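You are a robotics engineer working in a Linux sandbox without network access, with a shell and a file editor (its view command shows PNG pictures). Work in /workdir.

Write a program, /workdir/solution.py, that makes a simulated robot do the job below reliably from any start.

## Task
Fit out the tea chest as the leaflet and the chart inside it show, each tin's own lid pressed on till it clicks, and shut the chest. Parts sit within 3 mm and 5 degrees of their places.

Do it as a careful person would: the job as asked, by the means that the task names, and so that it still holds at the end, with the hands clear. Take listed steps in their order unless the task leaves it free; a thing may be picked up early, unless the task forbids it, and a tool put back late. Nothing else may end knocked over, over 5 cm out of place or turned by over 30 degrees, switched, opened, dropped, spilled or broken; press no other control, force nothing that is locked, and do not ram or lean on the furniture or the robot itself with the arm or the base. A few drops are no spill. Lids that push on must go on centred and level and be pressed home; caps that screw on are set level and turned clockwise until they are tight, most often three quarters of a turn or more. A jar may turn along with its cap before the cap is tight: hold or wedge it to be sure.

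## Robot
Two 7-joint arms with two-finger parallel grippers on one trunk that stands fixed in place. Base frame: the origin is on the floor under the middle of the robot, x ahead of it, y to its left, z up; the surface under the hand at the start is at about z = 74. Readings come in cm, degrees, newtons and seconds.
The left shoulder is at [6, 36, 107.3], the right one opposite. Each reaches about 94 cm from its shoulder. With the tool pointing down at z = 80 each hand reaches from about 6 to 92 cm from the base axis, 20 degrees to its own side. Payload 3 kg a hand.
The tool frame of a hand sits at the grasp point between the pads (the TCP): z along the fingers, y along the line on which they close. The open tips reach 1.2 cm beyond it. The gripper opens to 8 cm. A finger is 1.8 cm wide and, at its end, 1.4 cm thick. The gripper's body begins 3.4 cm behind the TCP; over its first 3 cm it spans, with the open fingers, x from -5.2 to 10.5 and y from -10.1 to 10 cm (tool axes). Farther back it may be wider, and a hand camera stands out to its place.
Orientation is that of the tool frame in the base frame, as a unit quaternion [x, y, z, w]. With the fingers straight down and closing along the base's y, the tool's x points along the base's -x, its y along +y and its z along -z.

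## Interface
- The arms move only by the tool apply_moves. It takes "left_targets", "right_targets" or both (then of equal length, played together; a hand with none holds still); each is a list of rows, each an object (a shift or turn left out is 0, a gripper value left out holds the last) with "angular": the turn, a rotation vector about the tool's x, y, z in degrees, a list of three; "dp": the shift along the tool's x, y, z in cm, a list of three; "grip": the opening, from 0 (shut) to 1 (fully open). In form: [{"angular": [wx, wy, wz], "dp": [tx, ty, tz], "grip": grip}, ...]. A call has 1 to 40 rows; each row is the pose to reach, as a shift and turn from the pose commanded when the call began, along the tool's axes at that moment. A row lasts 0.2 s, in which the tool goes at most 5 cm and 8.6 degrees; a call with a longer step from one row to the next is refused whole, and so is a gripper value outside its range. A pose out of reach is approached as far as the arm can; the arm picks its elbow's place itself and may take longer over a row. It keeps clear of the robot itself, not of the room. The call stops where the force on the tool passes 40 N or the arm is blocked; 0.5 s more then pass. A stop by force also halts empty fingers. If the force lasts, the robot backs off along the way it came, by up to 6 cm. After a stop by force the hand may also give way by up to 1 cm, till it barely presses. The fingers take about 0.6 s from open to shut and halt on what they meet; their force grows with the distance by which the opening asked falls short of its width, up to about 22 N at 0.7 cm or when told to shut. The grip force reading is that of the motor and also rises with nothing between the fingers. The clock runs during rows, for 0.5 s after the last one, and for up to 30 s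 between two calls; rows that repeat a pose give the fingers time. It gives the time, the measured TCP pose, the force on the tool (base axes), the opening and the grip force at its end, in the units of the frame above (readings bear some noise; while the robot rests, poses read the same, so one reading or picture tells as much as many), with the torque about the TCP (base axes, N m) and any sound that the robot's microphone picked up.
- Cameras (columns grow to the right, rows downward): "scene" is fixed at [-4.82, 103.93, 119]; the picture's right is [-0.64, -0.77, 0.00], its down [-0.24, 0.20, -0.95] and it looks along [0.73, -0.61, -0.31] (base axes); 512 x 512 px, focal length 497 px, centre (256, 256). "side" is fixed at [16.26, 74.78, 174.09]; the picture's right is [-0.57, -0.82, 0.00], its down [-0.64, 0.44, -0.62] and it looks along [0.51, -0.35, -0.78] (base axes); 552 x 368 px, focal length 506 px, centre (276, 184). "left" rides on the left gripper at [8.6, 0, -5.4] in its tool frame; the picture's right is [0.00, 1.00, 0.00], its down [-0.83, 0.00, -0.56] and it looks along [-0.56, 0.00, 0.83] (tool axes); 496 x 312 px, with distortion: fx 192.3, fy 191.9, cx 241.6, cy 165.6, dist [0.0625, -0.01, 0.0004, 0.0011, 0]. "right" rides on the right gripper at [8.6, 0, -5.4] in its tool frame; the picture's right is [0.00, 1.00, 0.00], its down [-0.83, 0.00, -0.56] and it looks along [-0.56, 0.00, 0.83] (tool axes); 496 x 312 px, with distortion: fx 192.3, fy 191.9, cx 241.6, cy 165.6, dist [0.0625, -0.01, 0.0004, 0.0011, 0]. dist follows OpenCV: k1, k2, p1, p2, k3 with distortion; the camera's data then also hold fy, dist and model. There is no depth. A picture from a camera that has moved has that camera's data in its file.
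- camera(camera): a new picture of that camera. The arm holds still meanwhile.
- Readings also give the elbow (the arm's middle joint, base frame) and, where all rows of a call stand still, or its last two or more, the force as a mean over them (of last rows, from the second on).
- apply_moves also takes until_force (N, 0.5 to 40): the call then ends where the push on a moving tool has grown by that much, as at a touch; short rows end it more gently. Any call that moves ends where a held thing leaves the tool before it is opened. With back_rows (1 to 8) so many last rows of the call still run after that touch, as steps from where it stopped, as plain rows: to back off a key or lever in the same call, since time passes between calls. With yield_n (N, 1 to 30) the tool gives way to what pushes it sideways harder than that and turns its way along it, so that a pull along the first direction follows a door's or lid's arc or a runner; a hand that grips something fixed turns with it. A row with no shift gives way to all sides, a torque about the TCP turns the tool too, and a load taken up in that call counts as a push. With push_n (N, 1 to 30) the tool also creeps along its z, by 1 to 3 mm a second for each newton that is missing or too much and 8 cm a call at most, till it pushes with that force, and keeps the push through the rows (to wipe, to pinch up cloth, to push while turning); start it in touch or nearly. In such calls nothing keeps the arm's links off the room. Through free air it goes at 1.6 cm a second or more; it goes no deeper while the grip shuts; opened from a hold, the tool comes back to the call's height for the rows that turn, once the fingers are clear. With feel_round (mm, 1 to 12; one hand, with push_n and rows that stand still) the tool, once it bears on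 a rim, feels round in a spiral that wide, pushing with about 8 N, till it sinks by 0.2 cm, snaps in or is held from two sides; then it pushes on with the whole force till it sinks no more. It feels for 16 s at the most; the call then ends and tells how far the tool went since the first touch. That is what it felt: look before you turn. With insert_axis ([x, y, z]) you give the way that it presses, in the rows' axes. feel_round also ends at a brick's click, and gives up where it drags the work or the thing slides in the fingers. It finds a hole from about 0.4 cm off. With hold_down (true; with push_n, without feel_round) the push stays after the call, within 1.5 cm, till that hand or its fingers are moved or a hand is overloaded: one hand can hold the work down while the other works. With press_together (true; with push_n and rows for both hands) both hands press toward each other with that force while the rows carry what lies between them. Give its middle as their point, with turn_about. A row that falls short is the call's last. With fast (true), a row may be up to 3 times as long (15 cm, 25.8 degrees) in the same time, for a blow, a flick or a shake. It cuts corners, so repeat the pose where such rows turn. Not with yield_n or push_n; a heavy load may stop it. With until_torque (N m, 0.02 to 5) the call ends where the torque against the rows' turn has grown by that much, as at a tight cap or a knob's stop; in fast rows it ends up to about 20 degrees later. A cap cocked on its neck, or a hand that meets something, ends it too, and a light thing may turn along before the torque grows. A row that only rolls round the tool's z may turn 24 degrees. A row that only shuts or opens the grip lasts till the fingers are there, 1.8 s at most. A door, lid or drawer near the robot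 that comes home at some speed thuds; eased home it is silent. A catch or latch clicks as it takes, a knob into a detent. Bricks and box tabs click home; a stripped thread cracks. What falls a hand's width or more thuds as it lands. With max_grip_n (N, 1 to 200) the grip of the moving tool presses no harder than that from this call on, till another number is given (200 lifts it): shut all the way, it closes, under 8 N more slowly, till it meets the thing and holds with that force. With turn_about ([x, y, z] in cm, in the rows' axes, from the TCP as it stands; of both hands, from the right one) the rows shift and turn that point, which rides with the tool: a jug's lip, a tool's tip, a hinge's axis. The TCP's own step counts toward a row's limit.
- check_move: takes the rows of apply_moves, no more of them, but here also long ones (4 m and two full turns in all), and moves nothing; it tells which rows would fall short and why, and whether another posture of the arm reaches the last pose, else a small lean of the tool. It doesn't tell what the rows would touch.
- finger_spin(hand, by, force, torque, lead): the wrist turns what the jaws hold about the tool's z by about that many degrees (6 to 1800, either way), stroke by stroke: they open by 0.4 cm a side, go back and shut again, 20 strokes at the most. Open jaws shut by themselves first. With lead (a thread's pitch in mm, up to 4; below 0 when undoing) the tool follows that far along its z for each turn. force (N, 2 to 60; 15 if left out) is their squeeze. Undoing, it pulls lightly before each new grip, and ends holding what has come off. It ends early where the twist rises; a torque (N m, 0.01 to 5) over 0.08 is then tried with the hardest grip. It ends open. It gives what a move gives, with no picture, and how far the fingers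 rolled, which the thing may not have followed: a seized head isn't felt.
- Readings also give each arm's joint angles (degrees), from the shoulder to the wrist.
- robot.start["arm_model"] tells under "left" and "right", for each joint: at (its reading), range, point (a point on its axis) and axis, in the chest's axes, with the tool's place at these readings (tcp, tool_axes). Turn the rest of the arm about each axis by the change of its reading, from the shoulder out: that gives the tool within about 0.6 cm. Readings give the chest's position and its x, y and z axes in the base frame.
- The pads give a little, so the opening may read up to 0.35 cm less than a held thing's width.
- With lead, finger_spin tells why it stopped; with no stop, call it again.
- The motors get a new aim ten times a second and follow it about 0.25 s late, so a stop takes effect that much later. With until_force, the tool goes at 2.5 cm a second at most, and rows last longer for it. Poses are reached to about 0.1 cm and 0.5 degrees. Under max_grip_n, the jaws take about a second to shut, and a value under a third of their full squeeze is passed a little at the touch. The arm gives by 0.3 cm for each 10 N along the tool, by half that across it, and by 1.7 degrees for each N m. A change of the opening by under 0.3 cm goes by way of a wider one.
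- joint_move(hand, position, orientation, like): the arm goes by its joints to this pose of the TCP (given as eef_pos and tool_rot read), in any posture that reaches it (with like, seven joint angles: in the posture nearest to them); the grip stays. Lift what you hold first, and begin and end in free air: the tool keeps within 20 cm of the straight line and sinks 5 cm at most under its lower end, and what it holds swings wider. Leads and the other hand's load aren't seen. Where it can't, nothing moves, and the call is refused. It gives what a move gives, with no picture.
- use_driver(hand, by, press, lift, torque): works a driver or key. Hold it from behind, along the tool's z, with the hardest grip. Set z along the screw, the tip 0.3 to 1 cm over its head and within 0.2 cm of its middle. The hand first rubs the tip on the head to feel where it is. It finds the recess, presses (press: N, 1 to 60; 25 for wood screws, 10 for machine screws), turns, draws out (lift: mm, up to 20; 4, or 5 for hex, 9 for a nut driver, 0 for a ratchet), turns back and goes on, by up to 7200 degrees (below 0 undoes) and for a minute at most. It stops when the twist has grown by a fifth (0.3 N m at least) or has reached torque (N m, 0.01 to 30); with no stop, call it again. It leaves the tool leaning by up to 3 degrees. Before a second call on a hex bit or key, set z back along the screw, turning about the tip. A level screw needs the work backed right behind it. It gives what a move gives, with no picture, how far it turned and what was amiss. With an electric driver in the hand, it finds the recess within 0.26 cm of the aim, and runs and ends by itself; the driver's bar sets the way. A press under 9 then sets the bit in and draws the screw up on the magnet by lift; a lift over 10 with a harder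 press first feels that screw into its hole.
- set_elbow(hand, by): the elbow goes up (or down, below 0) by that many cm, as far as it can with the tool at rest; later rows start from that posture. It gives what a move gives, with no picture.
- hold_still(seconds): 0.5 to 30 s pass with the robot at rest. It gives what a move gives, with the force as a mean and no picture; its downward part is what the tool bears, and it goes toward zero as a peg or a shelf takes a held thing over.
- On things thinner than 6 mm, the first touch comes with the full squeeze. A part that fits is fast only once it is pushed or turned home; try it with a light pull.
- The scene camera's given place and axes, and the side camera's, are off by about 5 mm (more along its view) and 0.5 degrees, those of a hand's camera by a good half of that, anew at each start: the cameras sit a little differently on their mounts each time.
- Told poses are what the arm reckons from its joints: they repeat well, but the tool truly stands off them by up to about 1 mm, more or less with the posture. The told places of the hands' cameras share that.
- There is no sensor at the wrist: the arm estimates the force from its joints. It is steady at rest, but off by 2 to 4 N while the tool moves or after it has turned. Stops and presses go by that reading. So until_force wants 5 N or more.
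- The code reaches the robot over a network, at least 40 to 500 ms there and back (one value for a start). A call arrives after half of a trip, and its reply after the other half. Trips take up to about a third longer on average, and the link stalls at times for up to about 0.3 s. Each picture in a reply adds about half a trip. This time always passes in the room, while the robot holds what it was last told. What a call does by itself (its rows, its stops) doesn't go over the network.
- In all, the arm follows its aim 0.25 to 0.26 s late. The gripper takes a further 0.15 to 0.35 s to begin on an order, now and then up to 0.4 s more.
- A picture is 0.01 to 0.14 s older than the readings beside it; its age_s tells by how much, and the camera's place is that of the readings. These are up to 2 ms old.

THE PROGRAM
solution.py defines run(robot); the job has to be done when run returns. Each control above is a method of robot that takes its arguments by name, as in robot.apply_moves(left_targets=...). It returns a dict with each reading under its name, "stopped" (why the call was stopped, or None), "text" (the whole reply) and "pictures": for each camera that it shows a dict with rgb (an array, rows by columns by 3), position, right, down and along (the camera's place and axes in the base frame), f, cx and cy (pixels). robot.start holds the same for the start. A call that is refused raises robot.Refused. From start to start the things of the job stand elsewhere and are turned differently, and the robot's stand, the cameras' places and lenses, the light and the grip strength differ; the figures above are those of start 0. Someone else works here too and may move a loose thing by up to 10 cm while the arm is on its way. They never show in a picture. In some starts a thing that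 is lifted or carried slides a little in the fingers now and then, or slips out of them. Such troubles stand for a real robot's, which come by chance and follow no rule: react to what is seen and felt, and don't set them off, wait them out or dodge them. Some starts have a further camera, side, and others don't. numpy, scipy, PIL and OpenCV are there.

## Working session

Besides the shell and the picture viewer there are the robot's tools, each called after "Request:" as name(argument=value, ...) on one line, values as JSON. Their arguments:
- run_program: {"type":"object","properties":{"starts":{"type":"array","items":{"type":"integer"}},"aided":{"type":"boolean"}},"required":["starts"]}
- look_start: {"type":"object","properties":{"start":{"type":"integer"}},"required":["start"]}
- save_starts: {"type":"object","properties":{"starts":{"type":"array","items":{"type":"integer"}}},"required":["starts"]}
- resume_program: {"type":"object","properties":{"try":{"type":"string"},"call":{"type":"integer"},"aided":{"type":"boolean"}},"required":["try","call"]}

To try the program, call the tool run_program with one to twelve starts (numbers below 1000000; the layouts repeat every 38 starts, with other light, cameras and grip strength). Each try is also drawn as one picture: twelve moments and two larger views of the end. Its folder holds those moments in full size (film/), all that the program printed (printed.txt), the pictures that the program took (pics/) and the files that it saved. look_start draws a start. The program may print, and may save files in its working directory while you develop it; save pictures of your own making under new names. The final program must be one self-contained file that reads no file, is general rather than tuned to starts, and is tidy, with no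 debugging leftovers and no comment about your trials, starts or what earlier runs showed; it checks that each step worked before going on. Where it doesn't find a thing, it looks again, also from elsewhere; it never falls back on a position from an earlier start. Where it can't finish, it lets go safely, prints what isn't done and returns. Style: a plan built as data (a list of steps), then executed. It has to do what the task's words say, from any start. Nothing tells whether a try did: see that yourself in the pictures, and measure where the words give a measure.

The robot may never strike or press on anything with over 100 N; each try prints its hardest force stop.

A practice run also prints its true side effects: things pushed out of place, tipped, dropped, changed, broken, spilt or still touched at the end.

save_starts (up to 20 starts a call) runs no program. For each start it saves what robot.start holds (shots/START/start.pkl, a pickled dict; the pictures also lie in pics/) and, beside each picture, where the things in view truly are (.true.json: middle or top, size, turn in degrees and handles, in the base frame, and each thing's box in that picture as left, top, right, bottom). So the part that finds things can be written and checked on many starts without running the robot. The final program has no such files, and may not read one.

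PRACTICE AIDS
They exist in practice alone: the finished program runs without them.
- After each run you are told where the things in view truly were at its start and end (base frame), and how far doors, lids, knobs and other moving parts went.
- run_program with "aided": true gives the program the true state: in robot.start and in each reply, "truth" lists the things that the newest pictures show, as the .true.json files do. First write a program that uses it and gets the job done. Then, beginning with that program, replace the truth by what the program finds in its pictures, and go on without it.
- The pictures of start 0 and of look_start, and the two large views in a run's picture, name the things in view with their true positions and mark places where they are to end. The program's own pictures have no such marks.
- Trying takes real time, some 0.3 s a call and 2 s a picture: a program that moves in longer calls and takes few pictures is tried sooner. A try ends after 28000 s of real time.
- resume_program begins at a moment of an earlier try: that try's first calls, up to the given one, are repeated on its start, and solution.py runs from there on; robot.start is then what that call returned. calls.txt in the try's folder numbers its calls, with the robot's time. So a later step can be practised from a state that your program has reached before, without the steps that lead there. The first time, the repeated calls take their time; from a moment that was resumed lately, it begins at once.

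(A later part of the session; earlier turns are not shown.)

```bash
cd /workdir; cat src/p5_cell.py; cat src/p4_things.py
```

```text
# ------------------------------------------------- the table and what is on it

class Setback(Exception):
    """A step went wrong."""


class Missing(Setback):
    """A thing is nowhere on the table."""


TABLE_GUESS, TABLE_FRONT = 74.0, 53.0
SURVEY = [tool((62, y, 103), 0, -8) for y in (58, 40, 22, 4)]
LOW_SURVEY = [tool((56, y, 94), 0, 8) for y in (-2, 26, 50, 64)]
CHEST_LOOKS = [tool((-6, -4, 20), 45, 0), tool((-8, 0, 19), 0, -10), tool((-8, 0, 11), 0, 25),
               tool((-5, 5, 16), -45, 5), tool((-5, 3, 14), -90, 0)]
PARKED = tool((35, -19, 105))
CARRY = 8.6     # height over the table of the lowest point of a travelling hand and its load
GUARD = 7       # the push (N) at which a careful move ends


class Bench:
    """What is known of the table, and how the left hand gets about on it."""

    def __init__(self, robot):
        self.left, self.right = Hand(robot, "left"), Hand(robot, "right")
        self.things = parts_list()
        self.chest = self.tray = self.tray_home = None
        self.angle, self.chart = COVER_OPEN, {}
        self.wanted = self.load = self.in_hand = self.taken_from = None

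    @property
    def table(self):
        return TABLE_GUESS if self.chest is None else self.chest.p[2]

    @property
    def cover(self):
        return self.chest * cover_frame(self.angle)

    def held(self):
        return self.left.pose * self.in_hand

    def holding(self):
        return self.left.opening > 0.25

    def room(self, poses, opening, but=()):
        """The least gap between the left hand at these poses, with its load, and anything known."""
        points = self.bulk(opening)
        return gap(np.vstack([pose(points) for pose in poses]),
                   self.bodies(but) + ([] if CHEST_BOX in but else [(self.chest, CHEST_BOX)]))

    def bulk(self, opening):
        """Points all over the left hand and its load, in the tool's frame."""
        return np.vstack([hand_points(opening), *([self.in_hand(self.load.shape.points())] if self.load else [])])

    def bodies(self, but=()):
        """The cover and the things, as solids."""
        return [(self.cover, box) for box in COVER_BOXES] + [
            (thing.pose, thing.shape) for thing in self.things.values()
            if thing.pose is not None and thing is not self.load and thing not in but]

    def ground(self):
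        """What a thing may lie on, as solids."""
        return ([(self.chest, box) for box in (TABLE, *CHEST_PARTS)]
                + [(self.tray, box) for box in (TRAY_BOARD, *RAILS)])

    def travel(self, goal, opening=None):
        """Up, across by the lowest way that is clear of the cover, and down to the goal."""
        hand = self.left
        level = self.table + CARRY - min((self.bulk(8) @ pose.R[2]).min() for pose in (hand.pose, goal))

        def raised(pose, z):
            return pose.moved(Z * max(z - pose.p[2], 0))

        def in_front(pose, x, y):
            return Pose(self.chest(np.clip(self.chest.inverse()(pose.p), (-99, -y, 0), (x, y, 99))), pose.R)

        def room(poses):
            return self.room(poses, max(hand.opening, opening or 0))

        start, end = raised(hand.pose, level), raised(goal, level)
        ways = [[start, end],
                *([start, in_front(start, x, y), in_front(end, x, y), end] for y in (22, 28) for x in (-4, -9))]
        routes = [[start, *(raised(pose, level + up) for pose in way), end]
                  for way, up in [*itertools.product(ways, (0, 0.8)), (ways[0], 14)]]
        need, rooms = min(1.5, room([start, end]) - 0.1), []
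        for route in routes:
            rooms.append(room([pose for a, b in zip(route, route[1:]) for pose in between(a, b, 2.5)]))
            if rooms[-1] >= need:
                break
        if min(max(rooms), room([goal])) < 0.5: _say("   note tight", _r(rooms), _r(room([goal])))
        if min(max(rooms), room([goal])) < -0.1:
            raise Setback("something is in the left hand's way")
        route = [hand.pose, *routes[int(np.argmax(rooms))], goal]
        route = [b for a, b in zip(route, route[1:]) if len(between(a, b, 0.05)) > 1]
        self.go(*route, opening=opening, step=2.5 if self.load else 4.0)

    def go(self, *goals, **options):
        """A move of the left hand that has to get through, load and all."""
        through = self.left.move(*goals, **options)
        if self.load and not self.holding():
            raise Setback(f"the {self.load.name} has left the hand")
        if not through:
            raise Setback(f"the left hand was {self.left.stopped}")

    def get_clear(self):
        """Lifts the left hand and takes it away from whatever it is near."""
        hand = self.left
        hand.move(hand.pose.moved(Z * 4), step=1)
        pose, route = hand.pose, []
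        while len(route) < 8 and self.room([pose], hand.opening) < 1.5:
            ways = [Z, *(turn(Z, yaw) @ X for yaw in range(0, 360, 45))]
            pose = max((pose.moved(way) for way in ways), key=lambda pose: self.room([pose], hand.opening))
            route.append(pose)
        hand.move(*route)

    def park_right(self):
        """The right hand goes aside, from under the left arm, and then up."""
        aside = self.right.pose.moved((-4, min(2 - self.right.pose.p[1], 0), 0))
        if np.linalg.norm(self.right.pose.p - PARKED.p) > 2 and not self.right.move(aside.moved(Z * 3), PARKED):
            raise Setback(f"the right hand was {self.right.stopped}")

    def fitness(self, pose):
        """From 1.5 for a pose of the left hand that is well clear and in reach, down to 0 for one that barely is."""
        return min(self.room([pose, pose.moved(Z * 4)], 8), self.left.spare_reach(pose) + 1.5, 1.5)

    def look_from(self, poses, opening=8):
        """A picture from the first of the poses that is clear and in reach."""
        self.travel(max(poses, key=self.fitness), None if self.load else opening)
        return self.left.look()

    def sweep(self, poses):
        views = [self.look_from([pose]) for pose in poses if self.fitness(pose) > 0.5]
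        if not views:
            raise Setback("the left hand has no room to look from")
        return views

    # ---- the chest

    def search_chest(self, views):
        template = np.vstack([rectangle(*CHEST_HALF, RIM), rectangle(*LINER_HALF, LINER)])
        guesses = search(views, lambda eye: template, upright(self.table, range(-90, 90, 3)))
        loose = 0.5 if self.chest is None else 0
        return max((fit(views, self.outline, pose, (1, 1, loose, 0, 0, 3), (7, 5, 3, 2))
                    for pose in guesses), key=lambda found: found.support)

    def find_chest(self):
        self.right.move(PARKED, opening=8)
        views = []
        for poses in (SURVEY, [pose.moved((-8, -9, 5)) for pose in SURVEY]):
            for pose in poses:
                self.left.move(pose, opening=8)
                views.append(self.left.look())
            best = self.search_chest(views)
            if best.support > 0.5:
                self.chest = fit(views, self.outline, best.pose, (1, 1, 0.3, 0, 0, 3), (4, 3), calibrate=True).pose
                return views
        raise Setback("the chest is not to be seen")

    def calibrate(self, views):
        """Fits the chest and the left camera's mount to views from all round and to a touch on the chest's floor."""
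        hand, views = self.left, list(views)
        for pose in CHEST_LOOKS:
            views.append(self.look_from([self.chest * pose]))
            self.chest = fit(views, self.outline, self.chest, (1, 1, 0.3, 0, 0, 3), (8, 6, 4, 3), calibrate=True).pose
            self.check_chest(views[-1])
        self.travel(self.chest * tool((-1, 0, RIM + 3)), opening=0.5)
        self.go(self.chest * tool((-1, 0, FLOOR + 2.2)), step=0.5, until_force=GUARD)
        if hand.move(hand.pose.moved(Z * -2), step=0.15, until_force=5):
            raise Setback("the chest's floor is not to be felt")
        self.chest = self.chest.moved(Z * (hand.pose.p[2] - 1.2 - FLOOR - self.table))
        found = fit(views, self.outline, self.chest, (1, 1, 0, 0, 0, 3), (3, 2, 1.5), calibrate=True)
        self.chest = found.pose
        if found.support < 0.65:
            raise Setback("the views of the chest don't agree")
        return views

    def read_chart(self, views):
        items = [thing for thing in self.things.values() if thing.shape in (TIN, JAR, INFUSER)]
        views = [view for view in views if abs(self.chest.inverse()(view.camera.p)[1]) < 16]
        costs = [[unlike(np.vstack([view.colours(self.cover(ring(centre, 0.7, 1, n=12)[:, :3])) for view in views]),
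                         thing.side) for thing in items] for centre in CHART_DISCS.values()]
        cells, chosen = linear_sum_assignment(np.square(costs))
        return {cell: items[k] for cell, k in zip(CHART_DISCS, chosen)}

    def outline(self, eye):
        """The edges of the chest as it is now."""
        edges = [open_chest_outline(self.angle, eye)]
        for name, place in GROOVES.items():
            divider = self.things[name]
            if divider.fitted:
                edges.append(placed(divider.shape.top_edges(), place))
            elif eye[0] > OVERHEAD:
                edges.append(placed(divider.shape.groove_edges(), place))
        return np.vstack(edges)

    def check_chest(self, view):
        """Follows the chest by one picture of the left hand."""
        found = fit([self.unobscured(view)], self.outline, self.chest, (0.5, 0.5, 0.05, 0, 0, 1.5), (5, 3, 2, 1.5))
        if found.support < 0.35:
            raise Setback("the chest is not where it was")
        self.follow_chest(Pose((*found.pose.p[:2], self.table), found.pose.R))

    def follow_chest(self, pose):
        for thing in self.things.values():
            if thing.fitted:
                thing.pose = pose * self.chest.inverse() * thing.pose
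        self.chest = pose

    def unobscured(self, view, but=None):
        """The view without the load and what stands out of the chest."""
        if self.load and self.load is not but:
            view = view.without(self.held()(self.load.shape.points()))
        for thing in self.chart.values():
            if thing.fitted and thing is not but:
                view = view.without(thing.pose(thing.shape.points(RIM - FLOOR + 0.3)))
        return view

    # ---- the loose things

    def surface(self, pose):
        """The height of the table or of the trays, whichever is nearer to this pose."""
        return self.table + (TRAY_TOP if pose.p[2] > self.table + TRAY_TOP / 2 else 0)

    def stand(self, views, thing, guess):
        """Fits a turned thing upright on the table or on a tray."""
        loose = fit(views, thing.shape.outline, guess, (0.6, 0.6, 0.4, 0, 0, 0), (5, 3, 2))
        standing = Pose((*loose.pose.p[:2], self.surface(loose.pose)), guess.R)
        return fit(views, thing.shape.outline, standing, (0.4, 0.4, 0, 0, 0, 0), (3, 2, 1.5))

    def recognise(self, views, things):
        """Shares out what the views show among these turned things. Gives the pose of each that is found."""
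        model = LID if things[0].shape is LID else TIN
        guesses = search(views, lambda eye: model.template(), upright(self.table + TRAY_TOP), count=20)
        options = []
        for guess in guesses:
            near = sorted(views, key=lambda view: np.linalg.norm(view.camera.p - guess.p))[:3]
            if CHEST_BOX.gap(self.chest.inverse()(guess.p + Z)) < 0 or not any(v.sees(guess.p + Z) for v in near):
                continue
            fits = {thing.shape: thing for thing in things}
            fits = {shape: self.stand(near, thing, guess) for shape, thing in fits.items()}
            best = max(fits.values(), key=lambda found: found.support)
            if best.support > 0.42 and best.count > 25:
                costs = [mismatch(near, fits[thing.shape].pose, thing) + 0.3 * (1 - fits[thing.shape].support)
                         for thing in things]
                options.append((best.support, best.pose.p, [fits[thing.shape].pose for thing in things], costs))
        options.sort(key=lambda option: -option[0])
        options = [option for i, option in enumerate(options)
                   if all(np.linalg.norm(option[1] - other[1]) > 4 for other in options[:i])]
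        costs = np.array([option[3] for option in options]).reshape(-1, len(things))
        return {things[k]: options[i][2][k] for i, k in zip(*linear_sum_assignment(np.minimum(costs, 0.45)))
                if costs[i, k] < 0.45}

    def peers(self, thing):
        """The loose turned things that could be taken for this one, itself included."""
        return [other for other in self.things.values() if isinstance(other.shape, Round) and not other.fitted
                and (other.shape is LID) == (thing.shape is LID)]

    def take_stock(self, views):
        for lids in (False, True):
            things = [thing for thing in self.things.values() if isinstance(thing.shape, Round)
                      and not thing.fitted and (thing.shape is LID) == lids]
            found = self.recognise(views, things) if things else {}
            for thing in things:
                if thing in found:
                    thing.pose = found[thing]
                else:
                    thing.lose()

    def find_tray(self, views):
        """Finds the tray. At first sight the dividers are in their holders; later it is sought near its last place."""
        holders = {self.things[name]: Pose((*place, TRAY_TOP)) for name, place in HOLDERS.items()}
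        area = AREA if self.tray is None else self.tray.p[:2] + np.array([[-14], [14]])
        names = [thing.name for thing, holder in holders.items() if self.tray is None
                 or thing.pose is not None and np.linalg.norm(thing.pose.p - self.tray(holder.p)) < 1]
        guesses = search(views, lambda eye: tray_outline(()), upright(self.table, range(-45, 45, 3)), area)
        best = max((fit(views, lambda eye: tray_outline(names, eye), pose, (1, 1, 0, 0, 0, 3), (6, 4, 3, 2))
                    for pose in guesses), key=lambda found: found.support)
        if best.support < 0.4:
            raise Setback("the tray of the dividers is not to be seen")
        if self.tray is None:
            self.tray = self.tray_home = best.pose
            for thing, holder in holders.items():
                thing.pose = self.tray * holder
        self.follow_tray(best.pose)

    def survey(self):
        """Looks over the whole table again and finds what has moved."""
        views = [self.unobscured(view) for view in self.sweep(SURVEY)]
        found = fit(views, self.outline, self.chest, (1, 1, 0, 0, 0, 3), (6, 4, 3, 2))
        if found.support < 0.55:
            found = max(found, self.search_chest(views), key=lambda found: found.support)
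        if found.support < 0.4:
            raise Setback("the chest is not to be seen")
        self.follow_chest(found.pose)
        if not self.load:
            views += self.sweep(LOW_SURVEY)
            self.find_tray(views)
            self.take_stock(views)

    def follow_tray(self, pose):
        """Takes the tray, and all that stands on it, to be at this pose now."""
        for thing in self.things.values():
            if thing.pose is not None and np.all(np.abs(self.tray.inverse()(thing.pose.p)[:2]) < TRAY_HALF):
                thing.pose = pose * self.tray.inverse() * thing.pose
        self.tray = pose
# ------------------------------------------------------- telling things apart

TEAS = {"green": (55, 105, 50), "red": (140, 38, 29), "yellow": (160, 122, 32),
        "blue": (40, 70, 108), "white": (165, 155, 137), "purple": (103, 55, 110)}
TEA_LEAVES, HONEY, GOLD, STEEL, HOLLOW = (58, 46, 32), (130, 72, 17), (130, 93, 28), (75, 68, 58), (40, 37, 32)
BIRCH, SHADED_BIRCH = (170, 142, 92), (72, 54, 27)


@dataclass(eq=False)
class Thing:
    name: str
    shape: object
    side: tuple = None      # its colours
    top: tuple = None
    label: float = 0.0      # the angle from the middle of its label to either end
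    pose: Pose = None       # where it is, if that is known
    lost_at: Pose = None    # where it was last, while it is not known to stand upright
    fitted: bool = False

    def faces(self):
        """Whether its pose tells where its label is."""
        return self.label > 0 and self.lost_at is None

    def lose(self):
        if self.pose is not None:
            self.lost_at, self.pose = self.pose, None


def parts_list():
    things = [Thing(name, LONG if name.startswith("long") else SHORT) for name in HOLDERS]
    things += [Thing(f"{tea} tin", TIN, np.multiply(colour, 0.7), TEA_LEAVES, 60.3 if tea == "white" else 67.3)
               for tea, colour in TEAS.items()]
    things += [Thing("honey jar", JAR, HONEY, GOLD, 61.5), Thing("infuser", INFUSER, STEEL, HOLLOW)]
    things += [Thing(f"{tea} lid", LID, colour, colour) for tea, colour in TEAS.items()]
    return {thing.name: thing for thing in things}


def tint(rgb):
    """Colours as points that move little with the brightness."""
    hsv = cv2.cvtColor(np.float32(rgb).reshape(-1, 1, 3) + 0.5, cv2.COLOR_RGB2HSV).reshape(np.shape(rgb))
    hue, saturation, value = np.radians(hsv[..., 0]), hsv[..., 1], hsv[..., 2]
    return np.stack([saturation * np.cos(hue), saturation * np.sin(hue), 0.12 * np.log(value)], -1)


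def painted_places(views, paint, spot):
    """Yields the places in the open near a spot that show the most of this paint in all views."""
    grid = np.stack([level_grid(spot[2] + z, spot[:2] - 14, spot[:2] + 14) for z in np.arange(0.5, 10, 0.5)])
    votes = 0
    for view in views:
        likeness = np.exp(-np.sum((tint(view.smooth) - tint(paint)) ** 2, -1) / 0.03)
        votes = votes + np.sqrt(view.sample(cv2.GaussianBlur(likeness, (0, 0), 10), view.project(grid)))
    votes *= views[0].relief.clearance(grid) > -0.7
    for _ in range(3):
        place = grid.reshape(-1, 3)[votes.argmax()]
        votes *= np.linalg.norm(grid - place, axis=-1) > 3
        yield place


def unlike(colours, paint):
    """How far the colours seen are from a paint."""
    return np.linalg.norm(tint(np.median(colours, 0)) - tint(paint)) if len(colours) > 3 else 0.3


def mismatch(views, pose, thing):
    """How far the colours of what stands or lies at this pose are from those of the given thing."""
    shape = thing.shape
    if isinstance(shape, Plate):
        colours = np.vstack([view.colours(pose(shape.core())) for view in views])
        return min(unlike(colours, BIRCH), unlike(colours, SHADED_BIRCH))

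    def disc(z, way):
        return np.vstack([ring(Z * z, r, 1, n=12)[:, :3] for r in (0.7, 1.5)]), way * Z

    band = (0.7,) if shape is LID else (4.45, 4.7) if pose.tilt < 120 else (0.35, 0.6)
    wall = np.vstack([ring(Z * z, shape.radius, 1) for z in band])
    patches = [(wall[:, :3], wall[:, 6:9], thing.side, 0.01 if shape is LID else 0.6),
               (*disc(shape.height, 1), thing.top, 0.4), (*disc(shape.hollow, -1), thing.side, 0.4)]
    costs, weights = [0.3], [1e-6]
    for points, normals, paint, weight in patches:
        facing = [np.sum(unit(pose.inverse()(view.camera.p) - points) * normals, 1) > 0.35 for view in views]
        colours = np.vstack([view.colours(pose(points[shown])) for view, shown in zip(views, facing)])
        costs.append(unlike(colours, paint))
        weights.append(weight * (len(colours) > 3))
    return np.average(costs, weights=weights)


def locate(views, thing, spot):
    """The likeliest pose, in any attitude, of a thing near a spot on the table, and how well it fits."""
    shape, middle = thing.shape, Pose(Z * thing.shape.height / 2)
    sigma = (0.7, 0.7, 0.7, 10, 10, 10 if isinstance(shape, Plate) else 0)

    def outline(eye):
        return placed(unsigned(shape.outline(middle(eye))), middle.inverse())

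    def tried(guess):
        found = fit(views, outline, guess, sigma, (7, 5, 3, 2)).pose
        pose = found * middle.inverse()
        edges, marks = evidence(views, outline, found, 1.2), evidence(views, shape.marks, pose, 2.5)
        buried = np.mean(views[0].relief.clearance(pose(shape.core())) < -0.3)
        return (edges.sum() / (len(edges) + 30) - mismatch(views, pose, thing) - buried
                + 0.3 * (marks.sum() - len(marks) / 2) / (len(marks) + 4)), found

    def leading(tries, count):
        tries = sorted(tries, key=lambda found: -found[0])
        return [found for i, found in enumerate(tries)
                if all(np.linalg.norm(found[1].p - other[1].p) > 2 for other in tries[:i])][:count]

    stances = []
    for attitude in shape.attitudes():
        depth = (middle.inverse()(shape.points()) @ attitude[2]).max()
        stances += [Pose(Z * (spot[2] + z), attitude) for z in np.arange(depth, 10)]
    guesses = search(views, lambda eye: outline(eye)[::2], stances, spot[:2] + [[-14], [14]], 50, 2, 0.5)
    if isinstance(shape, Round):
        guesses += [Pose(place, R) for place in painted_places(views, thing.side, spot) for R in shape.attitudes()[::2]]
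    guesses += [thing.lost_at * middle] if thing.lost_at else []
    steps = [Pose().nudged(way * size) for way, sizes in zip(np.eye(6), ((1,), (1.5, 4, CELL), (1,), (15,), (25, 180)))
             for size in (*sizes, *np.negative(sizes))]
    steps += [Pose(Z * z) * Pose(R=turn(axis, angle)) * Pose(-Z * z) for z in (-middle.p[2], middle.p[2])
              for axis, angle in ((X, -12), (X, 12), (Y, -12), (Y, 12), (Y, -45), (Y, 45))]
    tries = [tried(guess.nudged((0, 0, 0, 0, flip, 0))) for guess in guesses for flip in (0, 180)]
    for count in (6, 2, 1):
        tries = leading(tries, count)
        tries += [tried(pose * step) for _, pose in tries for step in steps]
    merit, pose = leading(tries, 1)[0]
    return pose * middle.inverse(), merit


def label_yaw(view, thing, pose):
    """How far a thing is turned from this pose, which has its label facing along -x; None where no end of the label
    shows. On the white tin only the label's printed frame stands out, and the print tells which end that is."""
    shape, plain = thing.shape, thing.name == "white tin"
    angles = np.degrees(np.arctan2(*pose.inverse()(view.camera.p)[1::-1])) + np.arange(-60, 60.1, 0.5)
    around = shape.walls[-1][0] * np.stack([np.cos(np.radians(angles)), np.sin(np.radians(angles)), 0 * angles], 1)

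    def wall(*heights):
        return pose(around + np.arange(*heights)[:, None, None] * Z)

    def paleness(points):
        return np.log(view.sample(view.smooth, view.project(points)).min(2) + 8)

    band = wall(1.7, 3.4 if shape is JAR else 3.9, 0.08)
    paper, seen = paleness(band), view.sees(band)
    at = [paper[:, k:k + len(angles) - 32] for k in range(0, 33, 8)]
    if plain:
        marks = [np.minimum(at[1], at[3]) - at[2]]
    else:
        marks = [(at[3] - np.maximum(at[0], at[1])) / 4, (at[1] - np.maximum(at[3], at[4])) / 4]
    scores = cv2.GaussianBlur(np.percentile(marks * (seen[:, 8:-24] & seen[:, 24:-8]), 35, axis=1), (13, 1), 1.5)
    falling, end = np.unravel_index(scores.argmax(), scores.shape)
    if scores.max() < 0.025 or not 4 < end < scores.shape[1] - 5:
        return None
    if plain:
        rough = np.abs(np.diff(paleness(wall(1.0, 4.7, 0.15)), 2, axis=0))
        falling = rough[:, max(end - 32, 0):end + 8].mean() > rough[:, end + 24:end + 64].mean()
    return wrap(angles[end + 16] - (thing.label if falling else -thing.label) - 180)
```

```bash
cd /workdir; grep -n "setback" runs/035_start16/log.txt runs/035_start14/log.txt; for f in runs/035_start16/log.txt runs/035_start14/log.txt; do echo; echo $f; grep -B14 "setback" $f | cut -c1-220 | tail -n +16 ; done
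```

```text
runs/035_start16/log.txt:143:!!! setback the third short divider is not where it was
runs/035_start16/log.txt:613:!!! setback the red lid is not where it was
runs/035_start16/log.txt:694:!!! setback the yellow lid did not click
runs/035_start16/log.txt:719:!!! setback the yellow lid did not click
runs/035_start16/log.txt:893:!!! setback the purple tin has turned in the fingers
runs/035_start14/log.txt:739:!!! setback the purple lid is not where it was

runs/035_start16/log.txt
--
335 l travel<look_from<centre n2  p[70.3, 37.1, 86.2] c[1.1, 9.36, 12.27] h38 F[0.1, 2.4, -0.5] w6.0   
336 l look look_from<centre<fit_lid
      fit#166 check_chest<centre<fit_lid [336] d[-0.03, 0.01, -0.02] r[0.0, 0.0, -0.0] -> [69.37, 27.71, 73.87] 1.0 s0.87 n86 
      fit#167 centre<fit_lid<carry_out [336] d[-0.16, -0.08, 0.0] r[0.0, 0.0, 0.0] -> [72.23, 36.94, 74.89] 1.1 s0.73 n46 
      fit#168 centre<fit_lid<carry_out [336] d[0.18, -0.09, 0.0] r[0.0, 0.0, 0.0] -> [72.22, 36.94, 74.89] 1.1 s0.71 n45 
      fit#169 centre<fit_lid<carry_out [336] d[0.01, 0.21, 0.0] r[0.0, 0.0, 0.0] -> [72.23, 36.94, 74.89] 1.1 s0.75 n47 
   off green tin [-0.08, -0.12]
    cpu 0.9
=== step 17 after call 336: press the red lid on
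   grip -40.0 12.000000000000028 1.2158654300628116 0.31616913794198354
337 l travel<look_from<spot n15  p[64.0, -14.8, 80.1] c[-6.14, -42.37, 6.17] h-10 F[3.4, 1.5, -1.8] w6.9   
338 l look look_from<spot<take_round
      fit#170 stand<spot<take_round [338] d[-0.05, 0.28, -0.15] r[0.0, 0.0, 0.0] -> [63.65, -14.61, 74.64] 30.0 s0.45 n27 
      fit#171 stand<spot<take_round [338] d[-0.03, 0.05, 0.0] r[0.0, 0.0, 0.0] -> [63.61, -14.58, 74.79] 30.0 s0.30 n18 
!!! setback the red lid is not where it was
--
      fit#188 stand<spot<take_round [377] d[-0.02, 0.02, 0.0] r[0.0, 0.0, 0.0] -> [61.32, 3.48, 74.79] 30.0 s0.95 n57 
378 l take_round<press_on<fit_lid n1  p[61.3, 3.4, 78.9] c[-8.63, -24.08, 5.0] h-10 F[-0.7, -0.1, -0.8] w6.88   
379 l pick<take_round<press_on n5 {'until_force': 7} p[61.3, 3.5, 76.4] c[-8.67, -23.96, 2.5] h-10 F[-0.2, -1.1, -1.7] w6.88   
380 l grip<seize<pick n1  p[61.3, 3.5, 76.4] c[-8.68, -23.97, 2.49] h-10 F[0.3, -1.3, 0.0] w5.1   
381 l pick<take_round<press_on n3  p[61.2, 3.6, 78.4] c[-8.72, -23.93, 4.46] h-10 F[1.8, -2.1, -1.9] w5.1   
382 l travel<look_from<press_on n13  p[70.1, 24.6, 87.7] c[0.6, -3.12, 13.84] h-39 F[1.2, 0.0, -1.6] w5.1   
383 l look look_from<press_on<fit_lid
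      fit#189 check_chest<press_on<fit_lid [383] d[0.0, -0.03, 0.03] r[0.0, 0.0, 0.1] -> [69.4, 27.66, 73.92] 1.4 s0.90 n112 
      fit#190 best<check_load<press_on [383] d[0.03, -0.02, -0.01] r[-0.1, 0.2, 0.0] -> [69.9, 24.6, 87.7] 141.4 s0.53 n19 
   in hand [0.15, -0.09, -0.01] [-0.3, 8.7, 0.1] 0.53 19
      fit#191 press_on<fit_lid<carry_out [383] d[0.01, -0.07, 0.0] r[0.0, 0.0, 0.0] -> [72.65, 24.62, 74.89] 1.5 s0.71 n41 
384 l press_on<fit_lid<carry_out n5  p[72.7, 24.6, 83.3] c[3.2, -3.12, 9.45] h-39 F[1.3, -1.6, -1.1] w5.1   
385 l press_on<fit_lid<carry_out n13 {'until_force': 7} p[72.7, 24.6, 82.5] c[3.26, -3.11, 8.58] h-39 F[-0.7, 0.9, 0.6] w5.1  stopped in row 8 (left hand): F 
386 l press_on<fit_lid<carry_out n1 {'push_n': 15, 'feel_round': 4, 'insert_axis': [0.409949865021211, 0.005251284346656698, 0.9120929405393958]} p[72.3, 25.1, 81.8] c[2.83, -2.63, 7.94] h-37 F[-0.2, -3.5, 7.2] w5.09   [
!!! setback the yellow lid did not click
--
396 l look look_from<sweep<survey
      fit#192 survey<recover<carry_out [390, 392, 394, 396] d[0.06, 0.0, 0.0] r[0.0, 0.0, -0.2] -> [69.46, 27.66, 73.89] 1.2 s0.80 n896 
=== step 18 after call 396: press the yellow lid on
397 l travel<look_from<press_on n11  p[70.2, 24.7, 87.9] c[0.68, -3.02, 14.0] h-39 F[-1.6, 1.2, -0.5] w5.09   
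398 l look look_from<press_on<fit_lid
      fit#193 check_chest<press_on<fit_lid [398] d[-0.05, 0.02, 0.02] r[0.0, 0.0, 0.2] -> [69.41, 27.69, 73.91] 1.4 s0.89 n126 
      fit#194 best<check_load<press_on [398] d[-0.0, -0.03, 0.01] r[0.0, 0.0, -0.0] -> [70.24, 24.53, 87.81] 141.1 s0.59 n22 
   in hand [-0.07, -0.08, 0.12] [-0.0, -11.1, 0.0] 0.59 22
      fit#195 press_on<fit_lid<carry_out [398] d[0.02, 0.0, 0.0] r[0.0, 0.0, 0.0] -> [72.67, 24.65, 74.89] 1.5 s0.29 n17 
399 l press_on<fit_lid<carry_out n5  p[72.6, 24.8, 83.4] c[3.15, -2.99, 9.47] h-39 F[0.1, 1.1, -0.5] w5.09   
400 l settle<press_on<fit_lid n1  p[72.7, 24.7, 83.5] c[3.23, -3.06, 9.58] h-39 F[0.8, 1.0, -2.3] w5.09   
401 l settle<press_on<fit_lid n1  p[72.7, 24.8, 83.5] c[3.25, -2.92, 9.57] h-39 F[-0.1, 1.6, -1.5] w5.09   
402 l press_on<fit_lid<carry_out n13 {'until_force': 7} p[72.8, 24.8, 82.1] c[3.29, -2.97, 8.19] h-39 F[-0.8, 0.3, 2.1] w5.09  stopped in row 11 (left hand): F 
403 l press_on<fit_lid<carry_out n1 {'push_n': 15, 'feel_round': 4, 'insert_axis': [0.23619956846924614, 0.0014884510006532153, 0.9717034261381198]} p[72.8, 24.6, 81.9] c[3.3, -3.19, 8.01] h-39 F[-0.2, 0.0, 9.1] w5.09   
!!! setback the yellow lid did not click
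--
501 l pick<take_round<press_on n3  p[69.9, 4.5, 78.4] c[-0.05, -23.19, 4.55] h-30 F[-1.2, -1.6, -0.2] w5.14   
502 l travel<look_from<press_on n12  p[63.9, 24.3, 87.9] c[-5.6, -3.22, 13.97] h-43 F[-0.8, -1.0, -0.4] w5.14   
503 l look look_from<press_on<fit_lid
      fit#232 check_chest<press_on<fit_lid [503] d[-0.0, 0.04, 0.01] r[0.0, 0.0, -0.0] -> [69.42, 27.72, 73.9] 1.3 s0.79 n120 
      fit#233 best<check_load<press_on [503] d[-0.01, -0.01, 0.01] r[-0.0, -0.1, 0.0] -> [63.86, 24.21, 87.95] 136.6 s0.77 n30 
   in hand [-0.07, -0.12, -0.08] [-0.2, -1.2, 0.0] 0.77 30
      fit#234 press_on<fit_lid<carry_out [503] d[0.01, -0.06, 0.0] r[0.0, 0.0, 0.0] -> [66.39, 24.65, 74.89] 1.1 s0.75 n43 
504 l press_on<fit_lid<carry_out n5  p[66.5, 24.6, 83.4] c[-2.97, -3.0, 9.5] h-43 F[-1.3, -2.2, -0.1] w5.14   
505 l press_on<fit_lid<carry_out n13 {'until_force': 7} p[66.5, 24.6, 81.8] c[-2.96, -3.05, 7.88] h-43 F[-0.8, 0.7, 2.9] w5.14  stopped in row 12 (left hand): F ['heard: snap']
506 l reseat<fit_lid<carry_out n6  p[66.5, 24.6, 85.2] c[-2.95, -3.05, 11.26] h-43 F[2.2, 0.9, -1.0] w5.14   
507 l look reseat<fit_lid<carry_out
      fit#235 best<check_load<reseat [507] d[-0.0, 0.0, 0.0] r[-0.0, 0.0, 0.0] -> [66.44, 24.57, 85.29] 136.6 s0.68 n36 
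   in hand [0.02, -0.09, -0.15] [-0.5, -0.5, 0.1] 0.68 36
   held label -147.9436838700987 1
!!! setback the purple tin has turned in the fingers

runs/035_start14/log.txt
```

```bash
cd /workdir; cat sf.py; cat src/p2_hand.py; sed -n 725,745p runs/035_start14/log.txt | cut -c1-220; sed -n 715,760p runs/035_start16/log.txt | cut -c1-200
```

```text
# sf.py run scale cols item... ; item = fN (a fit) or N (a picture)
from dev import *
import pickle
run='runs/'+sys.argv[1]; s=float(sys.argv[2]); cols=int(sys.argv[3]); F=pickle.load(open(run+'/fits.pkl','rb')); ims=[]
fs=sorted(f for f in glob.glob(run+'/pics/*.png') if not os.path.basename(f).startswith('000'))
nums=[int(l.split()[0]) for l in open(run+'/log.txt') if l.split()[2:3]==['look']]
name=dict(zip(nums,fs[-len(nums):]))
for a in sys.argv[4:]:
    if a[0]=='f':
        k,*sel=a[1:].split(':')
        for i,(n,side,op,m,E) in enumerate(F[int(k)]):
            if sel and str(i) not in sel: continue
            v=load(name[n],FakeHand(m),op); v.name=f'{a} {n}'; ims.append(draw(v,E.astype(float),s,1.5))
    else:
        v=load(name[int(a)],FakeHand()); v.name=a; ims.append(draw(v,None,s))
sheet(ims,cols)
# ---------------------------------------------------------------------- hands

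class Hand:
    """One arm with its gripper and camera."""

    def __init__(self, robot, side):
        self.robot, self.side, self.mount = robot, side, Pose()
        self.shoulder = np.add(robot.start["chest position"], (6, 36 if side == "left" else -36, 0))
        self.read(robot.start)

    def read(self, reply):
        self.pose = Pose(reply[f"{self.side}_eef_pos"],
                         Rotation.from_quat(reply[f"{self.side}_tool_rot"]).as_matrix())
        self.opening = reply[f"{self.side}_grip_width"]
        self.force = np.array(reply[f"{self.side}_wrist_force"], float)
        self.stopped, self.text = reply["stopped"], reply["text"]
        self.heard = " ".join(row for row in reply["text"].splitlines() if row.startswith("heard"))

    def clicked(self):
        return "snap" in self.heard or "click" in self.heard

    def play(self, rows, **options):
        try:
            self.read(self.robot.apply_moves(**{f"{self.side}_targets": rows}, **options))
        except self.robot.Refused as refusal:
            self.stopped = f"refused ({refusal})"
        return not self.stopped

    def move(self, *goals, opening=None, step=4.0, **options):
        """Goes through the goals in straight lines, step cm a row. Tells whether it got through."""
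        poses = [self.pose]
        for goal in goals:
            rolled = self.roll(goal) - self.roll(poses[-1])
            if abs(rolled) > 140:
                poses += between(poses[-1], tool((poses[-1].p + goal.p) / 2, poses[-1].heading + rolled / 2), step)
            poses += between(poses[-1], goal, step)
        grip = {} if opening is None else {"grip": opening / 8}
        for first in range(1, len(poses), 40):
            ways = [self.pose.inverse() * pose for pose in poses[first:first + 40]]
            if not self.play([{"dp": w.p.tolist(), "angular": w.spin().tolist(), **grip} for w in ways], **options):
                return False
            if np.linalg.norm(self.pose.p - poses[:first + 40][-1].p) > 1.5:
                self.stopped = "short of its goal"
                return False
        return True

    def feel(self, goal, slack):
        """Goes gently to the goal and tells whether it met nothing. The force reading drifts,
        so it goes on twice more where it stops farther than slack from the goal."""
        for _ in range(3):
            through = self.move(goal, step=0.25, until_force=5)
            if through or np.linalg.norm(self.pose.p - goal.p) < slack:
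                break
        return through

    def settle(self, goal):
        """Takes out what a move has left of its way."""
        for _ in range(2):
            miss = self.pose.inverse() * goal
            if np.linalg.norm(miss.p) < 0.08 and np.linalg.norm(miss.spin()) < 0.4:
                break
            self.move(self.pose.nudged(0.7 * np.r_[miss.p, miss.spin()]), step=1.0)

    def grip(self, opening, **options):
        self.play([{"grip": opening / 8}], **options)

    def look(self):
        return View(self.robot.camera(camera=self.side)["pictures"][self.side], self)

    def spare_reach(self, pose):
        """How much farther (cm) the arm could stretch at this pose; less where the wrist is near its stop."""
        wrist = pose((0, 0, -20.7)) - self.shoulder
        along = wrist @ pose.R[:, 2]
        return min(71.2 - np.hypot(along, np.sqrt(wrist @ wrist - along ** 2) - 8.8), (160 - abs(self.roll(pose))) / 3)

    def roll(self, pose):
        """How far the wrist is rolled from the middle of its range at this pose."""
        x, y, _ = pose.p - self.shoulder
        return wrap(pose.heading - np.degrees(np.arctan2(y, x)) + 45 * np.sign(self.shoulder[1]))
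      fit#211 check_chest<centre<fit_lid [391] d[-0.02, -0.0, 0.02] r[0.0, 0.0, 0.1] -> [75.23, 29.97, 74.0] -1.5 s0.82 n124 
      fit#212 centre<fit_lid<carry_out [391] d[-0.06, -0.01, 0.0] r[0.0, 0.0, 0.0] -> [72.18, 33.16, 74.98] -1.5 s0.89 n56 
      fit#213 centre<fit_lid<carry_out [391] d[-0.37, 0.0, 0.0] r[0.0, 0.0, 0.0] -> [72.22, 33.19, 74.98] -1.5 s0.92 n58 
      fit#214 centre<fit_lid<carry_out [391] d[-0.2, -0.29, 0.0] r[0.0, 0.0, 0.0] -> [72.2, 33.19, 74.98] -1.5 s0.90 n57 
      fit#215 centre<fit_lid<carry_out [391] d[0.29, -0.0, 0.0] r[0.0, 0.0, 0.0] -> [72.18, 33.16, 74.98] -1.5 s0.89 n56 
      fit#216 centre<fit_lid<carry_out [391] d[0.11, 0.29, 0.0] r[0.0, 0.0, 0.0] -> [72.18, 33.16, 74.98] -1.5 s0.89 n56 
   off white tin [0.01, 0.04]
    cpu 0.8
=== step 21 after call 391: press the purple lid on
   grip -45.00000000000001 12.000000000000028 1.3838005561286408 0.48816943013050107
392 l travel<look_from<spot n9  p[73.0, 5.2, 80.0] c[-1.56, -24.8, 6.06] h-10 F[-0.2, 0.9, 1.5] w6.87   
393 l look look_from<spot<take_round
      fit#217 stand<spot<take_round [393] d[0.08, -0.08, -0.18] r[0.0, 0.0, 0.0] -> [73.07, 5.16, 74.7] 35.0 s0.52 n32 
      fit#218 stand<spot<take_round [393] d[-0.07, 0.05, 0.0] r[0.0, 0.0, 0.0] -> [72.99, 5.16, 74.88] 35.0 s0.46 n28 
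!!! setback the purple lid is not where it was
    cpu 0.2
394 l get_clear<stand_back<recover n5  p[73.0, 5.3, 84.1] c[-1.58, -24.75, 10.08] h-10 F[0.2, 2.0, -0.1] w6.87   
395 l travel<look_from<sweep n15  p[62.0, 57.8, 102.8] c[-13.97, 27.51, 28.85] h0 F[0.4, -0.1, 2.6] w7.96   
396 l look look_from<sweep<survey
397 l travel<look_from<sweep n5  p[62.0, 40.1, 103.0] c[-13.44, 9.78, 29.05] h0 F[-1.2, 2.0, 0.0] w7.96   
398 l look look_from<sweep<survey
400 l settle<press_on<fit_lid n1  p[72.7, 24.7, 83.5] c[3.23, -3.06, 9.58] h-39 F[0.8, 1.0, -2.3] w5.09   
401 l settle<press_on<fit_lid n1  p[72.7, 24.8, 83.5] c[3.25, -2.92, 9.57] h-39 F[-0.1, 1.6, -1.5] w5.09   
402 l press_on<fit_lid<carry_out n13 {'until_force': 7} p[72.8, 24.8, 82.1] c[3.29, -2.97, 8.19] h-39 F[-0.8, 0.3, 2.1] w5.09  stopped in row 11 (left hand): F 
403 l press_on<fit_lid<carry_out n1 {'push_n': 15, 'feel_round': 4, 'insert_axis': [0.23619956846924614, 0.0014884510006532153, 0.9717034261381198]} p[72.8, 24.6, 81.9] c[3.3, -3.19, 8.01] h-39 F[-0.2
!!! setback the yellow lid did not click
    cpu 0.3
404 l get_clear<stand_back<recover n4  p[72.7, 24.6, 85.4] c[3.22, -3.19, 11.5] h-38 F[-1.8, 0.5, 0.5] w5.09   
405 l get_clear<stand_back<recover n2  p[70.8, 24.6, 85.4] c[1.27, -3.07, 11.48] h-38 F[1.0, -0.3, -1.9] w5.09   
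406 l travel<put_back<stand_back n12  p[61.4, 3.6, 79.6] c[-8.65, -23.93, 5.7] h-10 F[-0.7, -1.9, 1.3] w5.09   
407 l settle<put_back<stand_back n1  p[61.3, 3.8, 78.8] c[-8.67, -23.73, 4.9] h-10 F[-1.3, 0.4, 1.3] w5.09   
408 l settle<put_back<stand_back n1  p[61.4, 3.6, 78.6] c[-8.62, -23.83, 4.73] h-10 F[-1.2, -1.2, 1.2] w5.09   
409 l put_back<stand_back<recover n29 {'until_force': 10} p[61.4, 3.8, 76.7] c[-8.64, -23.73, 2.83] h-10 F[-0.3, -0.4, 1.1] w5.09  stopped in row 29 (left hand): F 
410 l grip<let_go<put_back n1  p[61.4, 3.7, 76.7] c[-8.64, -23.74, 2.85] h-10 F[-0.1, 0.3, 1.4] w6.69   
411 l put_back<stand_back<recover n3  p[61.3, 3.7, 79.8] c[-8.65, -23.75, 5.87] h-10 F[0.9, -0.7, -1.0] w6.69   
412 l travel<look_from<sweep n17  p[62.1, 58.0, 103.0] c[-6.58, 30.54, 29.06] h-0 F[0.2, -0.9, 0.0] w7.99   
413 l look look_from<sweep<survey
414 l travel<look_from<sweep n5  p[62.1, 39.9, 102.9] c[-7.03, 12.39, 29.0] h0 F[0.6, 1.2, 0.1] w7.99   
415 l look look_from<sweep<survey
416 l travel<look_from<sweep n5  p[62.0, 22.1, 103.1] c[-7.56, -5.41, 29.22] h0 F[-0.4, 2.4, -0.8] w7.99   
417 l look look_from<sweep<survey
418 l travel<look_from<sweep n5  p[61.9, 4.0, 103.0] c[-8.1, -23.5, 29.16] h-0 F[-0.1, 1.9, -0.6] w7.99   
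419 l look look_from<sweep<survey
      fit#196 survey<recover<carry_out [413, 415, 417, 419] d[0.05, 0.02, 0.0] r[0.0, 0.0, -0.2] -> [69.46, 27.7, 73.89] 1.2 s0.85 n932 
420 l travel<look_from<sweep n4  p[56.0, -2.1, 94.1] c[-14.11, -29.47, 20.18] h0 F[0.0, 0.7, 0.5] w7.99   
421 l look look_from<sweep<survey
422 l travel<look_from<sweep n8  p[56.1, 25.9, 93.9] c[-13.38, -1.49, 19.99] h-0 F[0.0, -0.4, -0.6] w7.99   
423 l look look_from<sweep<survey
424 l travel<look_from<sweep n7  p[56.0, 50.2, 93.9] c[-12.99, 22.76, 20.02] h0 F[-0.2, -0.1, -0.5] w7.99   
425 l look look_from<sweep<survey
426 l travel<look_from<sweep n4  p[56.1, 63.9, 94.0] c[-12.6, 36.52, 20.15] h-0 F[-0.1, -1.2, -0.6] w7.99   
427 l look look_from<sweep<survey
      fit#197 find_tray<survey<recover [413, 415, 417, 419, 421, 423, 425, 427] d[0.14, 0.05, 0.0] r[0.0, 0.0, 1.3] -> [74.06, -4.14, 73.89] 7.3 s0.61 n381 
      fit#198 find_tray<survey<recover [413, 415, 417, 419, 421, 423, 425, 427] d[-0.02, -0.17, 0.0] r[0.0, 0.0, 1.1] -> [69.6, -4.71, 73.89] 7.1 s0.40 n235 
      fit#199 find_tray<survey<recover [413, 415, 417, 419, 421, 423, 425, 427] d[0.06, -0.07, 0.0] r[0.0, 0.0, 1.2] -> [81.0, -3.27, 73.89] 7.2 s0.35 n236 
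      fit#200 find_tray<survey<recover [413, 415, 417, 419, 421, 423, 425, 427] d[0.12, 0.13, 0.0] r[0.0, 0.0, -1.8] -> [68.72, -0.74, 73.89] -1.8 s0.14 n89 
=== step 18 after call 427: press the yellow lid on
428 l travel<look_from<look_over n16  p[61.3, 3.6, 93.5] c[-8.64, -23.88, 19.62] h-65 F[1.8, 2.2, -1.9] w7.99   
429 l look look_from<look_over<hunt
430 l travel<look_from<look_over n9  p[61.3, 3.6, 93.9] c[-8.67, -23.92, 20.0] h0 F[0.3, 0.4, 0.4] w7.99   
431 l look look_from<look_over<hunt
432 l travel<look_from<look_over n9  p[61.3, 3.6, 93.8] c[-8.69, -23.88, 19.96] h65 F[-1.1, -0.3, 0.6] w7.99   
433 l look look_from<look_over<hunt
434 l travel<look_from<look_over n11  p[53.7, 6.4, 87.9] c[-16.2, -20.97, 14.03] h-20 F[1.2, 0.5, -0.2] w7.99   
435 l look look_from<look_over<hunt
   hunt yellow lid [61.0, 4.0, 74.0] [61.2, 3.6, 75.5] 2 75 0.73
   grip -40.0 15.999999999999972 0.8471627595762552 0.3761944335599199
```

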